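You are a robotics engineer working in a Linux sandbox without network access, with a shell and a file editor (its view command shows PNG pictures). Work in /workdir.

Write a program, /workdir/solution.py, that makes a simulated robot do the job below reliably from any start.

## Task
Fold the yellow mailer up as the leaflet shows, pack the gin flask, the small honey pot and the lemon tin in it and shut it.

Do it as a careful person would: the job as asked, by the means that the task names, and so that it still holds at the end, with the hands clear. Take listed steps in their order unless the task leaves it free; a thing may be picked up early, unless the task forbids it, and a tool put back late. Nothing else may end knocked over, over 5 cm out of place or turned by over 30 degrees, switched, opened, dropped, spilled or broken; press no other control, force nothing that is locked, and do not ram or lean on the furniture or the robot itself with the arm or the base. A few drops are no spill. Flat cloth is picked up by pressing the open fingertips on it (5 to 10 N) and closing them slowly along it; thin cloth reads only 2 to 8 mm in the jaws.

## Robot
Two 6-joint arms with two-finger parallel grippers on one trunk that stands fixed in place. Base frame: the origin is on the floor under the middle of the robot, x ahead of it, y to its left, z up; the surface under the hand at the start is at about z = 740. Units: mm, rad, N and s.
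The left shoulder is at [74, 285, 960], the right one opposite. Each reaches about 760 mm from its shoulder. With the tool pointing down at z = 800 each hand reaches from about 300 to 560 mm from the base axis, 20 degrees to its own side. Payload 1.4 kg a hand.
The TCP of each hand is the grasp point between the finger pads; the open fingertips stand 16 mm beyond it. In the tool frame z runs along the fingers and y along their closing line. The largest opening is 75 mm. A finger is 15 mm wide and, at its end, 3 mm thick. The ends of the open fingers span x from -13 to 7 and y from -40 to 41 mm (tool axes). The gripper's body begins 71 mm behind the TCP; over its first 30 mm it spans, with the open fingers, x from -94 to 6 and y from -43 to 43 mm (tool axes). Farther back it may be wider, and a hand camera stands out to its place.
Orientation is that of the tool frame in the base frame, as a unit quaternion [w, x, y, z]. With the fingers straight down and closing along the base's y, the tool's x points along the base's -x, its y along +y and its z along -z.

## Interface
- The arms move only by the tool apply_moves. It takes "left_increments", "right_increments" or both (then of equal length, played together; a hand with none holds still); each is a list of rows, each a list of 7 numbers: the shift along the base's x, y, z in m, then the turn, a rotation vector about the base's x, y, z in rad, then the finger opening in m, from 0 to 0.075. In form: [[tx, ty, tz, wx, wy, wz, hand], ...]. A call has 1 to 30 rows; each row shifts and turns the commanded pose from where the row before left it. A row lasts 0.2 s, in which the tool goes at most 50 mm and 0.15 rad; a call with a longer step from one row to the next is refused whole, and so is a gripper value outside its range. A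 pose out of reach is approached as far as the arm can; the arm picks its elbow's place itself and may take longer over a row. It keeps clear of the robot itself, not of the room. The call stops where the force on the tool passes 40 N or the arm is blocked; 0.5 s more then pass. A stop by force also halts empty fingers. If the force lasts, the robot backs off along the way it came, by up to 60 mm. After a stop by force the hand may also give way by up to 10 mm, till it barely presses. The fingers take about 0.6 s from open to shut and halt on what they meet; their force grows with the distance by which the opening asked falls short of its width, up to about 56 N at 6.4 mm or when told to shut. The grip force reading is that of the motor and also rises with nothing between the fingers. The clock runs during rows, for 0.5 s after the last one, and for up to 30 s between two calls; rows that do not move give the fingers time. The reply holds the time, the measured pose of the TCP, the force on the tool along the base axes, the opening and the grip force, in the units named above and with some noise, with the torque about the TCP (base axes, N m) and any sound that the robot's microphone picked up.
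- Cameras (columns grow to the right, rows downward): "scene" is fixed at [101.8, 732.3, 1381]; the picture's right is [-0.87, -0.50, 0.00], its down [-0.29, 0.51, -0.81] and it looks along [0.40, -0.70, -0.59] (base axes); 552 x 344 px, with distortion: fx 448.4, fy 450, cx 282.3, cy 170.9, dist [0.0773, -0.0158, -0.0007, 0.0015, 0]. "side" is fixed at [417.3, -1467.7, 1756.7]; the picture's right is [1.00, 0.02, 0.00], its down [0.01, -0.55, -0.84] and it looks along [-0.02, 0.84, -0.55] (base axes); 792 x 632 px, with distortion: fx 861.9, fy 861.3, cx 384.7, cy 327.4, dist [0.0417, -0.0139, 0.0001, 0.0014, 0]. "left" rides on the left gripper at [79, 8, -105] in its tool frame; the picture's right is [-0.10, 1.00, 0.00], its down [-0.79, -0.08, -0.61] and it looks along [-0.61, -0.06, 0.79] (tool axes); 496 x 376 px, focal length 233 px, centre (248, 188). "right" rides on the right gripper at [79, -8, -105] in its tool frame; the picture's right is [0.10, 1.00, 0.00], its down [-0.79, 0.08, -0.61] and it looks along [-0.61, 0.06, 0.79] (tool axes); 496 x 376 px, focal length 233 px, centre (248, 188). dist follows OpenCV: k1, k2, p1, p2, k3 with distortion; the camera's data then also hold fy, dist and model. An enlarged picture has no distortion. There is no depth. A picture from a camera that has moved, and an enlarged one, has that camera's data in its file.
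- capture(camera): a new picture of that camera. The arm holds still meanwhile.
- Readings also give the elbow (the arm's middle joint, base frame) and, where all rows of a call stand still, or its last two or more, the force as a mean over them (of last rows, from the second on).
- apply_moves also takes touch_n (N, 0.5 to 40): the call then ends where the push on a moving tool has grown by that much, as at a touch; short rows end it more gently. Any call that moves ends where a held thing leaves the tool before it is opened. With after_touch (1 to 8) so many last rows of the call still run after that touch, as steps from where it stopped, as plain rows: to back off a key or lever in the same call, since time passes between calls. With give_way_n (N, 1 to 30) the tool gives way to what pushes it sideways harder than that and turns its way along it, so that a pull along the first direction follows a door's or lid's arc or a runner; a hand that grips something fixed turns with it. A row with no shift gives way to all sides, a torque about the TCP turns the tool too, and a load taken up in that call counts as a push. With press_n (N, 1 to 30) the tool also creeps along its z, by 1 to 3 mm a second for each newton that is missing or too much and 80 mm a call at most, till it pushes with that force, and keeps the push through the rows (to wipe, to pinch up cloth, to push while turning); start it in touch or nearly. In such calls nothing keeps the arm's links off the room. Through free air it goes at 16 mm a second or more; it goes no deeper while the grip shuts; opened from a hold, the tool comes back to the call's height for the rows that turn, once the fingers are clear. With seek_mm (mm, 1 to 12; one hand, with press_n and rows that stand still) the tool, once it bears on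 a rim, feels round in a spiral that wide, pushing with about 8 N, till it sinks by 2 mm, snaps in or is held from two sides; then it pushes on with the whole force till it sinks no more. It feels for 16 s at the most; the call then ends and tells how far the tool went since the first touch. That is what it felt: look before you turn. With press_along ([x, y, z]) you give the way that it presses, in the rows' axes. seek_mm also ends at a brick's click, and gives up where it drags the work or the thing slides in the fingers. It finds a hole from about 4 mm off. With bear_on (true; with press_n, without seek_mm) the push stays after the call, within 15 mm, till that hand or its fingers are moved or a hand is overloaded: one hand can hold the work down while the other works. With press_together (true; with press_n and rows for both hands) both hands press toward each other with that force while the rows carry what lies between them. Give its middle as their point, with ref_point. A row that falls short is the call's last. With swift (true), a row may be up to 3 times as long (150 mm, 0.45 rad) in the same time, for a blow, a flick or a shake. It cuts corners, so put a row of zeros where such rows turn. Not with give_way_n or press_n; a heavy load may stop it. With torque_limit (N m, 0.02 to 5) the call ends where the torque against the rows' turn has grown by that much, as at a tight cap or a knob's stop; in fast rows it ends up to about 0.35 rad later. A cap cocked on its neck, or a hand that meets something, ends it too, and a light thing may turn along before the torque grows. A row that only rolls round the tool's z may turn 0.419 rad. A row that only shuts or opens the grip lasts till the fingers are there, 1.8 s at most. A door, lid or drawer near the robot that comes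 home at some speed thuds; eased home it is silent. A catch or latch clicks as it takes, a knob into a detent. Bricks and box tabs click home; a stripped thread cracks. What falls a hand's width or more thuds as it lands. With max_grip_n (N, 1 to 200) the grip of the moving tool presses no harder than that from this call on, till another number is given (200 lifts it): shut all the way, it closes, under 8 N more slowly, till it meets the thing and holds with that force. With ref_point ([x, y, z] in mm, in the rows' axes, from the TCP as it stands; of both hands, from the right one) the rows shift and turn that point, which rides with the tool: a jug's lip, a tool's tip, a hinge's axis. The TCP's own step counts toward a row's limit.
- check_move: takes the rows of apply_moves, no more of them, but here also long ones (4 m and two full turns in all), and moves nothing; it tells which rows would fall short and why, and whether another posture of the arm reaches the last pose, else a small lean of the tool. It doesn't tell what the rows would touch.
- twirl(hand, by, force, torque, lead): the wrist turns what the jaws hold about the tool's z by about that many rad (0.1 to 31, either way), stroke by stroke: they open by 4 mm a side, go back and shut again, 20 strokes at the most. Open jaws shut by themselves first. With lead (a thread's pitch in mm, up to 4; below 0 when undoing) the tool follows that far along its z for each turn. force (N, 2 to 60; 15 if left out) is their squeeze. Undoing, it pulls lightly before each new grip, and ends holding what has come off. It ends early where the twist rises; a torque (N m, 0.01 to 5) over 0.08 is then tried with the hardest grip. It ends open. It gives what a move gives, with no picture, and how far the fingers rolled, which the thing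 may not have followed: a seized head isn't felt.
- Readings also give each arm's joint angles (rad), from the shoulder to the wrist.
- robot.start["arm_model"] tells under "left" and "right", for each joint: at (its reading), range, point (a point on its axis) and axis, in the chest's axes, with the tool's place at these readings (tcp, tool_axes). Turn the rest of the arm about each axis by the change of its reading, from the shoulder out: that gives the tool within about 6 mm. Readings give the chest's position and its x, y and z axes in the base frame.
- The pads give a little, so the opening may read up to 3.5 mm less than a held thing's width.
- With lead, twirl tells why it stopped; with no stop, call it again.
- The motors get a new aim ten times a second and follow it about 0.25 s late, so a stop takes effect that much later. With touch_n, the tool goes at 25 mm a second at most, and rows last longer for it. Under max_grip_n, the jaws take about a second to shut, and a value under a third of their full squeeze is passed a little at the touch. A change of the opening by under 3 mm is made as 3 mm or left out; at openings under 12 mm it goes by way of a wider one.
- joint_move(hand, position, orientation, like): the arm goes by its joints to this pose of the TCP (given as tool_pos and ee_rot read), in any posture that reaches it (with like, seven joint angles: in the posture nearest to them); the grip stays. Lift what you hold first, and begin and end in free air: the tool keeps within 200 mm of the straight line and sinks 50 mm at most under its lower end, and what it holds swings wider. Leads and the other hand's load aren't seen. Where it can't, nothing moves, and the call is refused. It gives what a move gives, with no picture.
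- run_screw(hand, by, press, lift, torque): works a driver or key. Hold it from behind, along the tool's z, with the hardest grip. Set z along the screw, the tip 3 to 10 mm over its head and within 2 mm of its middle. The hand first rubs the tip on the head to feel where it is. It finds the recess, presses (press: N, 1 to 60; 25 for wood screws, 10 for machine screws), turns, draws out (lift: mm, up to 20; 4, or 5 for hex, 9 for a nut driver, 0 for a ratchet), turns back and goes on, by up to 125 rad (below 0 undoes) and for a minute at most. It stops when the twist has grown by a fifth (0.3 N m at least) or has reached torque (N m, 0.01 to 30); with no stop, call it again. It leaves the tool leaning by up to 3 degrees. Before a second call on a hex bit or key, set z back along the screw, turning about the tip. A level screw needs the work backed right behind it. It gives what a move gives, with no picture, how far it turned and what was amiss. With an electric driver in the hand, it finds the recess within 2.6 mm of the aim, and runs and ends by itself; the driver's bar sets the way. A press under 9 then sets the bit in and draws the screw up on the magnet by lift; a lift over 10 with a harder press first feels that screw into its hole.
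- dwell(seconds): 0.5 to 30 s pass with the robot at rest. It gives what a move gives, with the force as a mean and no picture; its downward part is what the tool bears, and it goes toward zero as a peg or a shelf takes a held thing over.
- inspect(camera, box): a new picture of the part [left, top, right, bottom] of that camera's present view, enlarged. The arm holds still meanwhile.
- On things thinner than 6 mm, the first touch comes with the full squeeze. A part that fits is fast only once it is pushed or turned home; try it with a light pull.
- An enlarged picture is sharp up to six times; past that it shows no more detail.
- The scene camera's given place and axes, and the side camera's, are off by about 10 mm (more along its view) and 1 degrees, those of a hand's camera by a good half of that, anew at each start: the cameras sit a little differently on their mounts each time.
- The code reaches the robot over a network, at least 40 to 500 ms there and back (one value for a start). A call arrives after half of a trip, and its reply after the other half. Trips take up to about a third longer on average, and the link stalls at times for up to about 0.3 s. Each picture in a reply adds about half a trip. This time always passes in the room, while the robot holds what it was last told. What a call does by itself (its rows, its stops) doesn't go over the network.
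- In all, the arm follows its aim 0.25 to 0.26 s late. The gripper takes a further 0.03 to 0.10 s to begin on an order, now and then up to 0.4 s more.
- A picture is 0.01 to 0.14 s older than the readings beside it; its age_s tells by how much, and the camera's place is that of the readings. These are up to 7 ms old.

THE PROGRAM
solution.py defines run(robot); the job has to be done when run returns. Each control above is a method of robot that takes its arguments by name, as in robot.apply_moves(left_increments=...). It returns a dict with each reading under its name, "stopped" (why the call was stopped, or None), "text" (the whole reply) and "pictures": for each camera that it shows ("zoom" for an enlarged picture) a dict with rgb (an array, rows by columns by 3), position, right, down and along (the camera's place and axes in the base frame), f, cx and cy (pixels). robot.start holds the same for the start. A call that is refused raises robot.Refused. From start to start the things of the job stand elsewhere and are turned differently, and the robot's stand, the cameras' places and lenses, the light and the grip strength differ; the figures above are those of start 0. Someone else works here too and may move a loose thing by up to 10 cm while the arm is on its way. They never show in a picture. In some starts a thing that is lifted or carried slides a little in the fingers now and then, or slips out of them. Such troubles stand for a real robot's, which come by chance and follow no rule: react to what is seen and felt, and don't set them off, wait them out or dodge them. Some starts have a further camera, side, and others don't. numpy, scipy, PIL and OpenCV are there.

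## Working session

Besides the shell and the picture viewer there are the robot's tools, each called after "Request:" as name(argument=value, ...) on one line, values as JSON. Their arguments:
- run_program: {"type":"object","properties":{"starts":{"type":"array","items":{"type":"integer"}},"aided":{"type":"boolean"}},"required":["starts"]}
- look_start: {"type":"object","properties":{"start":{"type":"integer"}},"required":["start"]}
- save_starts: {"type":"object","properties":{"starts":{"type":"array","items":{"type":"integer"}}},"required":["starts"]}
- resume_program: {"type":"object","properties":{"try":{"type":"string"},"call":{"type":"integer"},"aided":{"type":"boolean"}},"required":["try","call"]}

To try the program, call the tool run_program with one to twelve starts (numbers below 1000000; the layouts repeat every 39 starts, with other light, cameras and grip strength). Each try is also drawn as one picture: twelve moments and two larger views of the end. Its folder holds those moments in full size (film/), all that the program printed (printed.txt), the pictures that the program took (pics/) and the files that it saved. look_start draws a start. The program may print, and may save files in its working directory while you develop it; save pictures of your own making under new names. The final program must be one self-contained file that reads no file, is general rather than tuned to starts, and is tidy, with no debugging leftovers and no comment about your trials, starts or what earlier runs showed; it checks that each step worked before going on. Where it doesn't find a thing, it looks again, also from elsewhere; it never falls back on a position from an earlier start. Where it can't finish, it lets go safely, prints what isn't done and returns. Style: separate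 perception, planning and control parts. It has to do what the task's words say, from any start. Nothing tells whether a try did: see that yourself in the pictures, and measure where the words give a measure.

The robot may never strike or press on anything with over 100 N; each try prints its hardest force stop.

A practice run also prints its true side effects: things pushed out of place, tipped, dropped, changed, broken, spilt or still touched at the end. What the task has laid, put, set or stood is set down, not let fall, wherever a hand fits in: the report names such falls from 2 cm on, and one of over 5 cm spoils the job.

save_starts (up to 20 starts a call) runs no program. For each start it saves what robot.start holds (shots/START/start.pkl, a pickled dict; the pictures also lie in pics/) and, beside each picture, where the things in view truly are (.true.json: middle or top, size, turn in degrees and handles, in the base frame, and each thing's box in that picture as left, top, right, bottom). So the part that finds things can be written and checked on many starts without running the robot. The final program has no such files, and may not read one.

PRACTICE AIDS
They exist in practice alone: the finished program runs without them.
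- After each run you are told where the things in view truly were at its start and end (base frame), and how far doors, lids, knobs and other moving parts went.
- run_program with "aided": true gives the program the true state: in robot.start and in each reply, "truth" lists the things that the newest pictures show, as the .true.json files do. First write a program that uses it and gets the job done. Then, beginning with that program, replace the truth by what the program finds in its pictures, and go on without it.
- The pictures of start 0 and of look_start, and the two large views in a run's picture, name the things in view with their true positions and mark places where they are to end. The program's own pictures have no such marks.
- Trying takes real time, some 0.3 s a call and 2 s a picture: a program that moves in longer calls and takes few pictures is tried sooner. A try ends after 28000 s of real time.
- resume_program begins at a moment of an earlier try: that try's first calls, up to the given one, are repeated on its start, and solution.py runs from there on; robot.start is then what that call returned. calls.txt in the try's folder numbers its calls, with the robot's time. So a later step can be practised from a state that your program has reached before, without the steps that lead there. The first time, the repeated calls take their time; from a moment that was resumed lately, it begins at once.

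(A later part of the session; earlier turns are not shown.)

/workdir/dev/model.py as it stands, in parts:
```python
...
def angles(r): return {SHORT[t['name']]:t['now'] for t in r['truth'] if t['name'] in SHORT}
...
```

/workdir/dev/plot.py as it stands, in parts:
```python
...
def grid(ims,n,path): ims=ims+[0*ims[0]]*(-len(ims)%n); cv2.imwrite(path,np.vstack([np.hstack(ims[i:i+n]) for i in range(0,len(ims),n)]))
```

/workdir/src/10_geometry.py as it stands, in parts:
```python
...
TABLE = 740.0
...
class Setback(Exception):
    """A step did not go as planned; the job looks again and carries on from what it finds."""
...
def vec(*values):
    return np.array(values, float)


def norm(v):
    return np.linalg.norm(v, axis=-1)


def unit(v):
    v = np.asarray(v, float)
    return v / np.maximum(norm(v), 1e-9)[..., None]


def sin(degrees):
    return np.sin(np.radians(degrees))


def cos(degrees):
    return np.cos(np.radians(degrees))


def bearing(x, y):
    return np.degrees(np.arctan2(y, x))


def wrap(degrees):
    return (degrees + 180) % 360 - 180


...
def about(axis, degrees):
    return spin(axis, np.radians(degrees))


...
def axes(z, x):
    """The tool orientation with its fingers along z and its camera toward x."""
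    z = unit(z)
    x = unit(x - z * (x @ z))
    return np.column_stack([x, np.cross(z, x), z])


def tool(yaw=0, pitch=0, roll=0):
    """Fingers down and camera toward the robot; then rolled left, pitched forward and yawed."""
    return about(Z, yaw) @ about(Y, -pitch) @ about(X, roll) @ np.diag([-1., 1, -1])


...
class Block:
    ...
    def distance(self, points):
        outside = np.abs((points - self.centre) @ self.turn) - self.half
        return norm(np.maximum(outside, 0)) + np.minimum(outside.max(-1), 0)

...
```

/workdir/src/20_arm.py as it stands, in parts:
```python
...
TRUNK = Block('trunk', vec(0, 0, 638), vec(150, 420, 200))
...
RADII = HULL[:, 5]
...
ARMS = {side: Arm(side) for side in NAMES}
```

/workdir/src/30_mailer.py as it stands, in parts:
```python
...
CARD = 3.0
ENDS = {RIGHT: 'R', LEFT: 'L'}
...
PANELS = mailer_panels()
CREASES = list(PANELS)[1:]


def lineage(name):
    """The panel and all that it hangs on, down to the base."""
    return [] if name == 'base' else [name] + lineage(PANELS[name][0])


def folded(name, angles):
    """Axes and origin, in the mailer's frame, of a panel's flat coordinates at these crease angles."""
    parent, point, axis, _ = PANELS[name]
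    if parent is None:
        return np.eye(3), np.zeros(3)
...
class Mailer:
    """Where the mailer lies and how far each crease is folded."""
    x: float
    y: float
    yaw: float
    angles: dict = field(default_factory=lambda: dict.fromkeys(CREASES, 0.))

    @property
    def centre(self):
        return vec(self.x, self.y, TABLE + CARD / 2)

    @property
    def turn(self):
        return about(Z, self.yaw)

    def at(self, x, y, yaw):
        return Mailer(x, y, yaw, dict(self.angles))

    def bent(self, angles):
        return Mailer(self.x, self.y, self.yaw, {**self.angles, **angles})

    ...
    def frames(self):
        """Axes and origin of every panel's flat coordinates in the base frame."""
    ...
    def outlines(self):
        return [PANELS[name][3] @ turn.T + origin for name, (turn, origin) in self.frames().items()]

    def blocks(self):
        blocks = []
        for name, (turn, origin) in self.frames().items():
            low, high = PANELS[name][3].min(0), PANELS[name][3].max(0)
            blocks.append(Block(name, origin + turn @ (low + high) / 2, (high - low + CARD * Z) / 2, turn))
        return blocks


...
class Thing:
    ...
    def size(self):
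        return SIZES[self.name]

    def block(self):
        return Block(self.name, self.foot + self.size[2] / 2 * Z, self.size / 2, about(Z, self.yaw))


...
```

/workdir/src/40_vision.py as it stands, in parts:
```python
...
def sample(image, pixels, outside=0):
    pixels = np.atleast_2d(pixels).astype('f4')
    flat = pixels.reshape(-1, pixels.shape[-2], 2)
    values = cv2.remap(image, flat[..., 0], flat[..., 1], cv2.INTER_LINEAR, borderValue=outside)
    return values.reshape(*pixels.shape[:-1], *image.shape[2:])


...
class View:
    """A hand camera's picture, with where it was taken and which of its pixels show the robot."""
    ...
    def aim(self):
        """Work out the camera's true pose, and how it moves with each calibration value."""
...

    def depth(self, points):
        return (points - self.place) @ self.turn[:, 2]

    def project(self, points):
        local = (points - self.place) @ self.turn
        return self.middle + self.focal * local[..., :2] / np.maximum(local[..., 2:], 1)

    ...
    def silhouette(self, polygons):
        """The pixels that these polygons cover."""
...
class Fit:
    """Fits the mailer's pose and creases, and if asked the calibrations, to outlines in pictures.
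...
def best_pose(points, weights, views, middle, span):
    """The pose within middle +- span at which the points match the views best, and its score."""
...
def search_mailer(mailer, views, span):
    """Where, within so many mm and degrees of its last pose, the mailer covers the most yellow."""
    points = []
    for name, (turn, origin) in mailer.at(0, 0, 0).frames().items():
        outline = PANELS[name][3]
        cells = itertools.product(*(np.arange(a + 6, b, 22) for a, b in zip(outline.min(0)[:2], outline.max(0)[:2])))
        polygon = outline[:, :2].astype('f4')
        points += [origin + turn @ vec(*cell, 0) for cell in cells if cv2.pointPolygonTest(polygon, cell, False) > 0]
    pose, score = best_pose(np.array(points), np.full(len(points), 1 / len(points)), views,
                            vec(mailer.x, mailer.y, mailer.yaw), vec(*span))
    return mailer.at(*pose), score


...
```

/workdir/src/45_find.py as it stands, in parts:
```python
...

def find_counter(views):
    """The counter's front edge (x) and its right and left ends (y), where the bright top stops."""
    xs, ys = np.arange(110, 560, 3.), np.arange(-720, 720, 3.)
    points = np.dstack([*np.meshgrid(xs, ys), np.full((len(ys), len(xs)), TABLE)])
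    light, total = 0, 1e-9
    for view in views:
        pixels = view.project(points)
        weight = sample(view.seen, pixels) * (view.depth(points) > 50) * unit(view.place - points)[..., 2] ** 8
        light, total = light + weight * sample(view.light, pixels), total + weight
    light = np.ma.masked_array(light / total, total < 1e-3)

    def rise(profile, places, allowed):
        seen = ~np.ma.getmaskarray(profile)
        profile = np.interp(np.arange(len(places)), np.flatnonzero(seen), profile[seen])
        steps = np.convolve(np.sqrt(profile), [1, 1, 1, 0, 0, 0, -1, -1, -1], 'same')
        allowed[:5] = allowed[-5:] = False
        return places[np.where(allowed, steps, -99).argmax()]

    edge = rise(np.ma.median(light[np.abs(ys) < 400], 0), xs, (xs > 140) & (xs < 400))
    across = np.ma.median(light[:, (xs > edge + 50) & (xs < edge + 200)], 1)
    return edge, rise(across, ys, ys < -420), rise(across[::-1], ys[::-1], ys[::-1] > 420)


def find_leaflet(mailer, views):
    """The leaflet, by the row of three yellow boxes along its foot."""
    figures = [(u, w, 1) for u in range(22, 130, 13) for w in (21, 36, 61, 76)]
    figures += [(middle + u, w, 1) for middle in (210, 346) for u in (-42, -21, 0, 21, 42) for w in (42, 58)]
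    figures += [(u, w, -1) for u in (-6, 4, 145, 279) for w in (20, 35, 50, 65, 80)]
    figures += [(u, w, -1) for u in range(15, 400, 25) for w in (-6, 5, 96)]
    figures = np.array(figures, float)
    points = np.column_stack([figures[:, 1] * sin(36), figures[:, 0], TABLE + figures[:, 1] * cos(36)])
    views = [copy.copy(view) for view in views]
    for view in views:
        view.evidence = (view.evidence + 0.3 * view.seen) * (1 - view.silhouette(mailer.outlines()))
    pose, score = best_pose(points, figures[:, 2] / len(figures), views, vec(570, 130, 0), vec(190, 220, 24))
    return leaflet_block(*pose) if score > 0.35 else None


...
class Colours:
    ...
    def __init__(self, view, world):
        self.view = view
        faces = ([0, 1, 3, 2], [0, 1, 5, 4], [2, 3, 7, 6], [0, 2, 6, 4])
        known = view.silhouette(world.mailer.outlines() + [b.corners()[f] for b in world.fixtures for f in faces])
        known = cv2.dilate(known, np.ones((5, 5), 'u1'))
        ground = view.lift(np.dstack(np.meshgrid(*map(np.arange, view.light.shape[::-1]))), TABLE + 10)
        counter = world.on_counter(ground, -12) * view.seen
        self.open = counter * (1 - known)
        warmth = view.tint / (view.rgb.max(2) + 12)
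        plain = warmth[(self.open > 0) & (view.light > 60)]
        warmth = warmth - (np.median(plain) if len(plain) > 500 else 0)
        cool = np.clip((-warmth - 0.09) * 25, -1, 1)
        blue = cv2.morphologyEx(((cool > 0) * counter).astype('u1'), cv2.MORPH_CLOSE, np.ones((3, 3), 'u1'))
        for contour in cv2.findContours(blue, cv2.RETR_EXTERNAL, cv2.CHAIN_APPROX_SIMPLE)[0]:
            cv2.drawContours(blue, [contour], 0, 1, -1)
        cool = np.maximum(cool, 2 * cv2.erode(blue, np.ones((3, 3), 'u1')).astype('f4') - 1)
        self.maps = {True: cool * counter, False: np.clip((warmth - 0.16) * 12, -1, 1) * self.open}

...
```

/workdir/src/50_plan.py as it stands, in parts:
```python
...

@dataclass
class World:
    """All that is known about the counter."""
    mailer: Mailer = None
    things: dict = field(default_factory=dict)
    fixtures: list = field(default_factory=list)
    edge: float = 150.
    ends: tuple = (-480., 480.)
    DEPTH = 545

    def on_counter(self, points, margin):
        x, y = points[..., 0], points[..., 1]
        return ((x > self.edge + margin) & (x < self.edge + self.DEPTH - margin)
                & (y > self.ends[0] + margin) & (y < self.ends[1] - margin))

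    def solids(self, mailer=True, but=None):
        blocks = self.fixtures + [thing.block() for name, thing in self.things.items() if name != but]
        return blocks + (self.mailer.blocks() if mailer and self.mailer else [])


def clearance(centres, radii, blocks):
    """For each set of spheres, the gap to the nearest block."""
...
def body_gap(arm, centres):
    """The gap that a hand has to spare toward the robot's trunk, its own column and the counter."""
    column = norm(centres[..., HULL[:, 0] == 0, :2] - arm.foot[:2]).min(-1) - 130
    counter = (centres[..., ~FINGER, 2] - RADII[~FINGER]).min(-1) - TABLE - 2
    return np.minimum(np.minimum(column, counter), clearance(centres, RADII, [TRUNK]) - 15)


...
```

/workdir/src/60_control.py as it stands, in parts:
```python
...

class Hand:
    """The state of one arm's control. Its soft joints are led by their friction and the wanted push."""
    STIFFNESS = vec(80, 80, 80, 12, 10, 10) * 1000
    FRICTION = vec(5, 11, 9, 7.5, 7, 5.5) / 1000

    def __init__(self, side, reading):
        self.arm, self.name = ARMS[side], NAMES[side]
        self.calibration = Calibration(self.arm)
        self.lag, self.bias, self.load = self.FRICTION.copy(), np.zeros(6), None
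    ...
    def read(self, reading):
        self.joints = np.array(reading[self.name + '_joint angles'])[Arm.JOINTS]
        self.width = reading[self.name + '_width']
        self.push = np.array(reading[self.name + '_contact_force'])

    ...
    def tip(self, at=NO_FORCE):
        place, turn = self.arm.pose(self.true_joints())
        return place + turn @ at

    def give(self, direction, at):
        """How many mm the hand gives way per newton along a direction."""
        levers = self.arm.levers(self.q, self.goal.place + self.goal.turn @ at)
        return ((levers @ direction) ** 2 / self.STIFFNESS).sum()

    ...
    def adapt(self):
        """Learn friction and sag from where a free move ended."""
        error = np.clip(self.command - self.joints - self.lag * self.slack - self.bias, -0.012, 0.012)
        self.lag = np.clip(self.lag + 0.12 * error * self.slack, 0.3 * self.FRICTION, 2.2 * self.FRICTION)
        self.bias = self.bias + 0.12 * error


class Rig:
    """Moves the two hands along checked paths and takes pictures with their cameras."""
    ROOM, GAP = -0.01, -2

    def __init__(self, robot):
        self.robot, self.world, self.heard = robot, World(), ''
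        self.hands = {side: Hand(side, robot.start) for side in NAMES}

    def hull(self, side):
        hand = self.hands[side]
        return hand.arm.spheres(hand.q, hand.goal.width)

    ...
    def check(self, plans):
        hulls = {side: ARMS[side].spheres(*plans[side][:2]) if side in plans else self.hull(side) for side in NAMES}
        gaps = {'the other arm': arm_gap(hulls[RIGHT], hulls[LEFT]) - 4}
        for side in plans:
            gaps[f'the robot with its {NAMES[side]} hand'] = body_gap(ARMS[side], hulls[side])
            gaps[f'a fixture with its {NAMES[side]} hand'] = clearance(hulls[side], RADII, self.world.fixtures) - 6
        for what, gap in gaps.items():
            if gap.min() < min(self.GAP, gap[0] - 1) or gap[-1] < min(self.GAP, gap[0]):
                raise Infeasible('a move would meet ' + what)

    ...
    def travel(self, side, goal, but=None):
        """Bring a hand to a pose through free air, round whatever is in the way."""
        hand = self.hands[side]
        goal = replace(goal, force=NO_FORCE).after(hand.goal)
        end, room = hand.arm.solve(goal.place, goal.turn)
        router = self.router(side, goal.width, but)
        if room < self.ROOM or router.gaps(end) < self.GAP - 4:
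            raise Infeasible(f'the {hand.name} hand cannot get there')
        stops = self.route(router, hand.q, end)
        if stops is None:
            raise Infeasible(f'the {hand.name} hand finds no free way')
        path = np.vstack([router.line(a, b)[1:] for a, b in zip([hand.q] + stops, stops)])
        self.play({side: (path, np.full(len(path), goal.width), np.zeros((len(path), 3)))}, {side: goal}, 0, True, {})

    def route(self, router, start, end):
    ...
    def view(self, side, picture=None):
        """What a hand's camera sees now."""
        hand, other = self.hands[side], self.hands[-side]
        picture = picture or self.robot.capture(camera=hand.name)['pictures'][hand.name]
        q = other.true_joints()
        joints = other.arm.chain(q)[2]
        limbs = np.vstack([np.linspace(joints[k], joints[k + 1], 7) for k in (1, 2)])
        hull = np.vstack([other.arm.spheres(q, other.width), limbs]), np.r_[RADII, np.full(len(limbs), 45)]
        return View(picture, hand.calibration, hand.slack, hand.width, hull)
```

```bash
cd /workdir; python3 - <<'E'
def sub(f,a,b):
    s=open(f).read(); assert s.count(a)==1,(f,a,s.count(a)); open(f,'w').write(s.replace(a,b))
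def cut(f,a,b,new):
    s=open(f).read(); i=s.index(a); j=s.index(b,i) if b else len(s); open(f,'w').write(s[:i]+new+s[j:])
# mailer: sample points
sub('src/30_mailer.py','''CREASES = list(PANELS)[1:]
''','''CREASES = list(PANELS)[1:]
EARS = [name for name in CREASES if 'ear' in name]


def panel_grid(outline):
    """Points spread evenly over a panel."""
    cells = itertools.product(*(np.arange(a + 6, b, 22) for a, b in zip(outline.min(0)[:2], outline.max(0)[:2])))
    return np.array([(*cell, 0) for cell in cells if cv2.pointPolygonTest(outline[:, :2].astype('f4'), cell, False) > 0])


GRIDS = {name: panel_grid(panel[3]) for name, panel in PANELS.items()}
''')
sub('src/30_mailer.py','''    def at(self, x, y, yaw):''','''    @property
    def pose(self):
        return vec(self.x, self.y, self.yaw)

    def at(self, x, y, yaw):''')
sub('src/30_mailer.py','''    def blocks(self):''','''    def grid(self):
        return np.vstack([GRIDS[name] @ turn.T + origin for name, (turn, origin) in self.frames().items()])

    def rim(self):
        """Points round all panels, for keeping the card clear of other things."""
        return np.vstack([np.vstack([o, (o + np.roll(o, 1, 0)) / 2]) for o in self.outlines()] + [self.grid()])

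    def blocks(self):''')
cut('src/40_vision.py','''    points = []
    for name, (turn, origin) in mailer.at(0, 0, 0)''','''    return mailer.at(*pose), score''','''    points = mailer.at(0, 0, 0).grid()
    pose, score = best_pose(points, np.full(len(points), 1 / len(points)), views, mailer.pose, vec(*span))
''')
cut('src/45_find.py','def find_counter','def find_leaflet','''def find_counter(views):
    """The counter's front and back (x) and its right and left ends (y), where the bright top stops."""
    xs, ys = np.arange(110, 930, 3.), np.arange(-720, 720, 3.)
    points = np.dstack([*np.meshgrid(xs, ys), np.full((len(ys), len(xs)), TABLE)])
    light, total = 0, 1e-9
    for view in views:
        pixels = view.project(points)
        weight = sample(view.seen, pixels) * (view.depth(points) > 50) * unit(view.place - points)[..., 2] ** 8
        light, total = light + weight * sample(view.light, pixels), total + weight
    light = np.ma.masked_array(light / total, total < 1e-3)

    def rise(profile, places, allowed):
        """Where the profile first gets bright; without a clear step, the first place that was seen."""
        seen = ~np.ma.getmaskarray(profile)
        profile = np.interp(np.arange(len(places)), np.flatnonzero(seen), profile[seen])
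        steps = np.convolve(np.sqrt(profile), [1, 1, 1, 0, 0, 0, -1, -1, -1], 'same')
        steps = np.where(allowed, np.pad(steps[5:-5], 5), 0)
        return places[steps.argmax() if steps.max() > 4.5 else seen.argmax()]

    front = max(TRUNK.half[0], rise(np.ma.median(light[np.abs(ys) < 400], 0), xs, (xs > 140) & (xs < 400)))
    back = rise(np.ma.median(light[(ys > -450) & (ys < -50)], 0)[::-1], xs[::-1], np.abs(xs[::-1] - front - 530) < 70)
    across = np.ma.median(light[:, (xs > front + 50) & (xs < front + 200)], 1)
    return front, min(back, front + 545), rise(across, ys, ys < -420), rise(across[::-1], ys[::-1], ys[::-1] > 420)


''')
cut('src/50_plan.py','''    edge: float = 150.''','''    def solids''','''    counter: tuple = (150., 900., -700., 700.)

    def on_counter(self, points, margin):
        front, back, right, left = self.counter
        x, y = points[..., 0], points[..., 1]
        return (x > front + margin) & (x < back - margin) & (y > right + margin) & (y < left - margin)

''')
E
cat > src/42_track.py <<'E'

# ======================================================================================
# Perception: following the mailer as it is folded
# ======================================================================================

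def doubts(mailer, shift=3., crease=3.):
    """How far the pose and the folded creases may be from where they are thought to be."""
    return dict(x=shift, y=shift, yaw=shift / 2, **{name: crease for name, angle in mailer.angles.items() if abs(angle) > 3})


def explained(mailer, options, views):
    """For each set of crease angles, how much yellow (mm2) it explains, less the rest that it would cover."""
    moved = np.array([any(name in lineage(panel) for name in options[0]) for panel in PANELS])
    shapes = [list(itertools.compress(mailer.bent(option).outlines(), moved)) for option in options]
    still = list(itertools.compress(mailer.outlines(), ~moved))
    total = np.zeros(len(options))
    for view in views:
        evidence = view.evidence * (1 - view.silhouette(still)) * (view.depth(mailer.centre) / view.focal) ** 2
        total += [evidence[view.silhouette(shape) > 0].sum() for shape in shapes]
    return total


def rethink(mailer, views):
    """Refold, crease by crease, whatever the views clearly show to stand otherwise."""
    def best(options):
        changes = np.array([max(abs(angle - mailer.angles[name]) for name, angle in option.items()) for option in options])
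        return mailer.bent(options[np.argmax(explained(mailer, options, views) - np.minimum(15 * changes, 150) - 2 * changes)])

    for name in CREASES:
        if name.startswith('outer'):
            chain = [name, 'top' + name[-1], 'inner' + name[-1]]
            shapes = [[mailer.angles[link] for link in chain], (0, 0, 0), (0, 16, 0), (45, 45, 0), (50, 55, 57), (90, 90, 90)]
            mailer = best([dict(zip(chain, shape)) for shape in shapes])
        most = 110 if 'ear' in name or 'wing' in name else 95
        mailer = best([{name: angle} for angle in (mailer.angles[name], *range(0, most + 1, 9))])
    return mailer


def reconstruct(mailer, views):
    """The mailer's pose and all its creases, from views of the whole of it; gives the fit."""
    fit = Fit(mailer, doubts(mailer, 7, 7), views, wobble=2)
    if fit.quality < 0.55:
        moved, _ = search_mailer(mailer, views, (130, 130, 45))
        fit = max(fit, Fit(moved, doubts(moved, 7, 7), views, wobble=2), key=lambda each: each.found)
    for _ in range(2):
        refolded = rethink(fit.mailer, views)
        if refolded.angles == fit.mailer.angles:
            break
        fit = Fit(refolded, doubts(refolded, 4, 5), views, wobble=2)
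    return fit
E
cat >> src/50_plan.py <<'E'
def attitudes(side, yaw, pitch):
    """Hand orientations to look from, those nearest to the given one first."""
    triples = itertools.product((0, 30, -30, 50, 70, 90, -60), (10, 25, 40, -10), (0, 25, -25))
    triples = sorted(triples, key=lambda t: abs(t[0] - yaw) + 1.5 * abs(t[1] - pitch) + 1.5 * abs(t[2]))
    return [tool(side * yaw, pitch, side * roll) for yaw, pitch, roll in triples]


# ======================================================================================
# Planning: where to lay the mailer and the things
# ======================================================================================

def pose_gap(a, b):
    """How far apart two poses of the mailer are, roughly in mm at its rim."""
    return norm(a[..., :2] - b[..., :2]) + 3 * np.abs(wrap(a[..., 2] - b[..., 2]))


def pose_line(a, b):
    """Poses that lead from a to b."""
    change = np.r_[b[:2] - a[:2], wrap(b[2] - a[2])]
    return a + change * np.linspace(0, 1, int(pose_gap(a, b) / 22) + 2)[1:, None]


def placed(points, poses):
    """Points of the mailer's frame, at each of these poses."""
    return points @ np.swapaxes(about(Z, poses[:, 2]), 1, 2) + (poses * [1, 1, 0] + (TABLE + CARD / 2) * Z)[:, None]


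def pose_room(world, poses):
    """The room that the mailer, folded as it is, has at each pose: to the fixtures and on the counter."""
    corners = np.vstack([np.vstack([o, (o + np.roll(o, 1, 0)) / 2]) for o in world.mailer.at(0, 0, 0).outlines()])
    rim = placed(corners - (TABLE + CARD / 2) * Z, poses)
    support = placed(PANELS['base'][3], poses)[..., 0].min(1) - world.counter[0] + 25
    return np.minimum(clearance(rim, 0, world.fixtures + [TRUNK]), support)


def poses_near(world, wanted):
    """The poses at which the mailer has room, those nearest to the wanted one first."""
    offsets = np.array(list(itertools.product(range(-60, 101, 20), range(-200, 121, 25), range(-40, 41, 10))), float)
    poses = wanted + offsets
    poses = poses[np.argsort(pose_gap(poses, wanted) + 0.5 * np.abs(offsets[:, 0]))]
    for chunk in np.array_split(poses, 16):
        yield from chunk[pose_room(world, chunk) > 14]


def slides(world, target):
    """Ways to slide the mailer to a pose without meeting a fixture, as arrays of poses; the shortest first."""
    start = world.mailer.pose
    least = min(6, pose_room(world, start[None])[0] - 1)
    middle = pose_line(start, target)
    middle = middle[len(middle) // 2]
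    stops = [middle + offset for offset in itertools.product(range(-120, 81, 40), range(-160, 161, 40), (-30, 0, 30))]
    stops += [np.r_[start[:2], target[2]], np.r_[target[:2], start[2]]]
    stops.sort(key=lambda stop: pose_gap(start, stop) + pose_gap(stop, target))
    for legs in [[target]] + [[stop, target] for stop in stops]:
        poses = np.vstack([pose_line(a, b) for a, b in zip([start] + legs, legs)])
        if pose_room(world, poses).min() >= least:
            yield poses


def room_for(thing, swept):
    """The gap between a thing and some spheres."""
    return (thing.block().distance(swept[:, :3]) - swept[:, 3]).min(initial=1e3)


def parking_places(world, thing, swept, busy):
    """Free places for a thing, clear of the swept spheres and best well away from the busy point."""
    spots = np.array([(x, y, TABLE) for x in range(230, 600, 25) for y in range(-550, 551, 25)], float)
    spots = spots[world.on_counter(spots, 30 + thing.size[0] / 2)]
    radius = norm(thing.size[:2]) / 2
    spots = spots[clearance(spots[:, None] + 15 * Z, radius, world.solids(but=thing.name)) > 35]
    cost = norm(spots - thing.foot) + np.abs(spots[:, 0] - 380) + 4 * np.maximum(370 - norm(spots[:, :2] - busy), 0)
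    for spot in spots[np.argsort(cost)]:
        if (norm(swept[:, :2] - spot[:2]) - swept[:, 3]).min(initial=1e3) > radius + 20:
            yield spot


# ======================================================================================
# Planning: hand poses on the mailer, in its frame and for its right end
# ======================================================================================

@dataclass
class Goal:
    """A waypoint of a hand; what is left out stays. at is the point of the hand that goes to place."""
    place: np.ndarray = None
    turn: np.ndarray = None
    width: float = None
    force: np.ndarray = None
    at: np.ndarray = None

    def __post_init__(self):
        for name in ('place', 'force', 'at'):
            if getattr(self, name) is not None:
                setattr(self, name, np.asarray(getattr(self, name), float))

    def after(self, last):
        """This waypoint in full, for the point between the fingertips."""
        turn = last.turn if self.turn is None else self.turn
        place = last.place if self.place is None else self.place - (0 if self.at is None else turn @ self.at)
        return Goal(place, turn, last.width if self.width is None else self.width,
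                    last.force if self.force is None else self.force)

    def moved(self, shift, **changes):
        return replace(self, place=self.place + shift, **changes)

    def back(self, distance, **changes):
        """The same waypoint, drawn back along the fingers."""
        return self.moved(-distance * self.turn[:, 2], **changes)

    def swung(self, point, axis, degrees, **changes):
        turn = about(axis, degrees)
        return replace(self, place=point + turn @ (self.place - point), turn=turn @ self.turn, **changes)


NO_FORCE = np.zeros(3)


def facing(yaw=0, pitch=0, roll=0):
    """As tool, for a hand that faces the lid."""
    return tool(yaw + 90, pitch, roll)


def leaning(pitch, roll):
    return about(Y, roll) @ facing(0, pitch)


def on_panel(name, angles, point, along, camera, **rest):
    """Fingertips at a point of a panel's flat coordinates, with the fingers and the camera in its plane."""
    turn, origin = folded(name, angles)
    return Goal(origin + turn @ vec(*point), turn @ axes(vec(*along, 0), vec(*camera, 0)), **rest)


def outside_of(name, angles, point, gap=CARD / 2):
    """A point just off a panel's outer face, and the direction that folds the panel further."""
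    turn, origin = folded(name, angles)
    return origin + turn @ vec(*point, -gap), turn[:, 2]


def round_crease(crease, y, angle, radius, inward=0., onward=0., gap=0., **rest):
    """A fingertip on an arc about a crease along y, pushing toward the crease and along the arc."""
    out, ahead = vec(cos(angle), 0, sin(angle)), vec(-sin(angle), 0, cos(angle))
    return Goal(vec(crease, y, 0) + radius * out - gap * ahead, force=onward * ahead - inward * out, **rest)


def on_ear(wall, rise, fold, pitch, along=26, up=24):
    """A pinch on the upright ear of the front (-1) or back (1) wall, which has risen by some degrees."""
    place = (90 + up * cos(fold), wall * (54 + along * cos(rise) - up * sin(rise)), along * sin(rise) + up * cos(rise))
    return Goal(place, facing(0, pitch), 30, at=-2 * Z)


def on_front_wall(rise, width=None):
    return on_panel('front', {'front': rise}, (55, -96, 0), (-0.42, 0.9), (1, 0), width=width)


def on_inner_wall(outer, top, inner, radius, gap=CARD / 2):
    return outside_of('innerR', {'outerR': outer, 'topR': top, 'innerR': inner}, (158.2 + radius, 0), gap)


def outer_tip_at(place, roll, width, **rest):
    """The outer finger's lowest corner at a place beside the middle of a side wall."""
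    return Goal(np.asarray(place) - 4 * Y, leaning(35, roll), width, at=(5, -width / 2, 0), **rest)


def astride_wall(outer, inner, **rest):
    """The outer fingertip at one place and the inner one at another."""
    span = inner - np.asarray(outer)
    return outer_tip_at(outer, bearing(-span[0], span[2]), norm(span), **rest)

E
python3 - <<'E'
def sub(f,a,b):
    s=open(f).read(); assert s.count(a)==1,(f,a,s.count(a)); open(f,'w').write(s.replace(a,b))
def cut(f,a,b,new):
    s=open(f).read(); i=s.index(a); j=s.index(b,i) if b else len(s); open(f,'w').write(s[:i]+new+s[j:])
f='/workdir/src/60_control.py'
cut(f,'@dataclass\nclass Goal','class Hand','')
sub(f,'    ROOM, GAP = -0.01, -2\n','    ROOM, GAP, SPARE = -0.01, -2, 0\n')
sub(f,"body_gap(ARMS[side], hulls[side])\n","body_gap(ARMS[side], hulls[side]) - self.SPARE\n")
sub(f,"self.world.fixtures) - 6\n","self.world.fixtures) - 6 - self.SPARE\n")
sub(f,"np.clip(self.lag + 0.12 *","np.clip(self.lag + 0.07 *"); sub(f,"self.bias + 0.12 *","self.bias + 0.07 *")
sub(f,"""        self.play({side: (path, np.full(len(path), goal.width), np.zeros((len(path), 3)))}, {side: goal}, 0, True, {})
""","""        self.play({side: (path, np.full(len(path), goal.width), np.zeros((len(path), 3)))}, {side: goal}, 0, True, {})
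""")
sub(f,"""        return View(picture, hand.calibration, hand.slack, hand.width, hull)
""",'''        view = View(picture, hand.calibration, hand.slack, hand.width, hull)
        view.discount(self.world.solids(mailer=False))
        return view

    def look(self, sides, shift=3., **unsure):
        """Bring what is known of the mailer up to date; unsure gives the creases that may be far off."""
        mailer = self.world.mailer
        fit = Fit(mailer, {**doubts(mailer, shift), **unsure}, [self.view(side) for side in sides])
        self.require(fit.quality > 0.35 or fit.expected < 25, 'the mailer is not as expected')
        self.world.mailer = fit.mailer

    def expect(self, mailer):
        self.world.mailer = mailer

    def confirm(self, condition):
        return condition

    def require(self, condition, complaint):
        if not self.confirm(condition):
            raise Setback(complaint)


class Rehearsal(Rig):
    """Goes through a skill without moving, to learn whether it can be done and what room it takes."""

    def __init__(self, rig, pose=None, things=False):
        mailer = rig.world.mailer if pose is None else rig.world.mailer.at(*pose)
        self.world = replace(rig.world, mailer=copy.deepcopy(mailer), things=copy.deepcopy(rig.world.things) if things else {})
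        self.hands, self.heard, self.trace = {side: copy.copy(hand) for side, hand in rig.hands.items()}, '', []
        self.ROOM, self.SPARE = (0.02, 3) if pose is None else (0.07, 10)
        self.expect(self.world.mailer)

    def passes(self, skill):
        try:
            skill(self)
        except Infeasible:
            return False
        return True

    def swept(self):
        """Spheres round all that came low over the counter: x, y, z, radius."""
        parts = [np.insert(part.rim(), 3, 8, 1) if isinstance(part, Mailer) else part for part in self.trace]
        spheres = np.vstack(parts)
        return spheres[spheres[:, 2] - spheres[:, 3] < TABLE + 60]

    def route(self, router, start, end):
        return [end]

    def travel(self, side, goal, but=None):
        count = len(self.trace)
        super().travel(side, goal, but)
        self.trace[count] = self.trace[count][-len(RADII):]

    def play(self, plans, goals, hold, free, options):
        for side, (path, widths, _) in plans.items():
            hand = self.hands[side]
            hand.q, hand.goal = path[-1], goals[side]
            centres = hand.arm.spheres(path, widths).reshape(-1, 3)
            self.trace.append(np.column_stack([centres, np.tile(RADII, len(path))]))

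    def expect(self, mailer):
        self.world.mailer = mailer
        self.trace.append(mailer)

    def settle(self, side, tolerance=None):
        pass

    def look(self, sides, shift=None, **unsure):
        pass

    def confirm(self, condition):
        return True


class Stance:
    """One hand at one end of the mailer.

    Skills are written in the mailer's frame, for its right end. A stance mirrors them to the
    left end, and with flip from front to back.
    """

    def __init__(self, rig, side, end=None, flip=1):
        self.rig, self.side, self.end, self.flip, self.hand = rig, side, end or side, flip, rig.hands[side]
        self.handed = vec(1, self.end * flip, 1)

    @property
    def frame(self):
        return self.rig.world.mailer.turn * [self.end, self.flip, 1]

    @property
    def now(self):
        """The hand's last waypoint."""
        goal, frame = self.hand.goal, self.frame
        return Goal((goal.place - self.rig.world.mailer.centre) @ frame, frame.T @ goal.turn * self.handed, goal.width)

    def outward(self, goal):
        """A waypoint of this stance in the base frame."""
        frame, centre = self.frame, self.rig.world.mailer.centre
        maps = dict(place=lambda v: centre + frame @ v, turn=lambda v: frame @ v * self.handed,
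                    force=lambda v: frame @ v, at=lambda v: v * self.handed)
        return replace(goal, **{key: f(getattr(goal, key)) for key, f in maps.items() if getattr(goal, key) is not None})

    def crease(self, name):
        if self.flip < 0:
            name = name.replace('front', 'back') if 'front' in name else name.replace('back', 'front')
        return name if name in PANELS else name + ENDS[self.end]

    def angle(self, name):
        return self.rig.world.mailer.angles[self.crease(name)]

    def expect(self, angles):
        self.rig.expect(self.rig.world.mailer.bent({self.crease(name): angle for name, angle in angles.items()}))

    def look(self, unsure=(), shift=3.):
        self.rig.look([self.side], shift, **{self.crease(name): doubt for name, doubt in dict(unsure).items()})

    def move(self, *goals, **options):
        self.rig.move({self.side: [self.outward(goal) for goal in goals]}, **options)

    def travel(self, goal):
        self.rig.travel(self.side, self.outward(goal))

    def approach(self, aim, unsure=(), shift=3.):
        """Travel to the waypoint that aim() gives, look, and stand exactly where it then is."""
        self.travel(aim())
        self.look(unsure, shift)
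        self.move(aim(), free=True)
        self.rig.settle(self.side)

    def pinch(self, low, high, what):
        """Shut the fingers and make sure by their opening that they hold something."""
        self.move(Goal(width=0), hold=3, max_grip_n=200)
        self.rig.require(low < self.hand.width < high, f'the fingers missed {what}')

    def release(self, width, distance):
        self.move(Goal(width=width, force=NO_FORCE), hold=2)
        self.move(self.now.back(distance))

    def follow(self, steps, force=0., most=16.):
        """Push through waypoints, each with its direction, as hard as it takes to keep up with them."""
        for goal, direction in steps:
            self.move(replace(goal, force=force * direction), step=6)
            at = NO_FORCE if goal.at is None else goal.at * self.handed
            lag = (self.outward(goal).place - self.hand.tip(at)) @ self.frame @ direction
            force = np.clip(force + 0.8 * lag / self.hand.give(self.frame @ direction, at), 0, most)
        return force


def together(rig, moves, **options):
    """Move both hands at once; moves gives the waypoints for each stance."""
    rig.move({stance.side: [stance.outward(goal) for goal in goals] for stance, goals in moves.items()}, **options)

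''')
f='/workdir/src/40_vision.py'
sub(f,'''    def depth(self, points):''','''    def discount(self, blocks):
        """Yellow that lies on these blocks tells nothing about the mailer."""
        faces = ([0, 1, 3, 2], [0, 1, 5, 4], [2, 3, 7, 6], [0, 2, 6, 4], [1, 3, 7, 5])
        covered = self.silhouette([block.corners()[face] for block in blocks if block.name != 'wall' for face in faces])
        self.evidence = np.where(covered, np.minimum(self.evidence, 0), self.evidence)

    def depth(self, points):''')
f='/workdir/src/45_find.py'
sub(f,"[b.corners()[f] for b in world.fixtures for f in faces]","[world.fixtures[0].corners()[face] for face in faces]")
E
```

```text
(no output)
```

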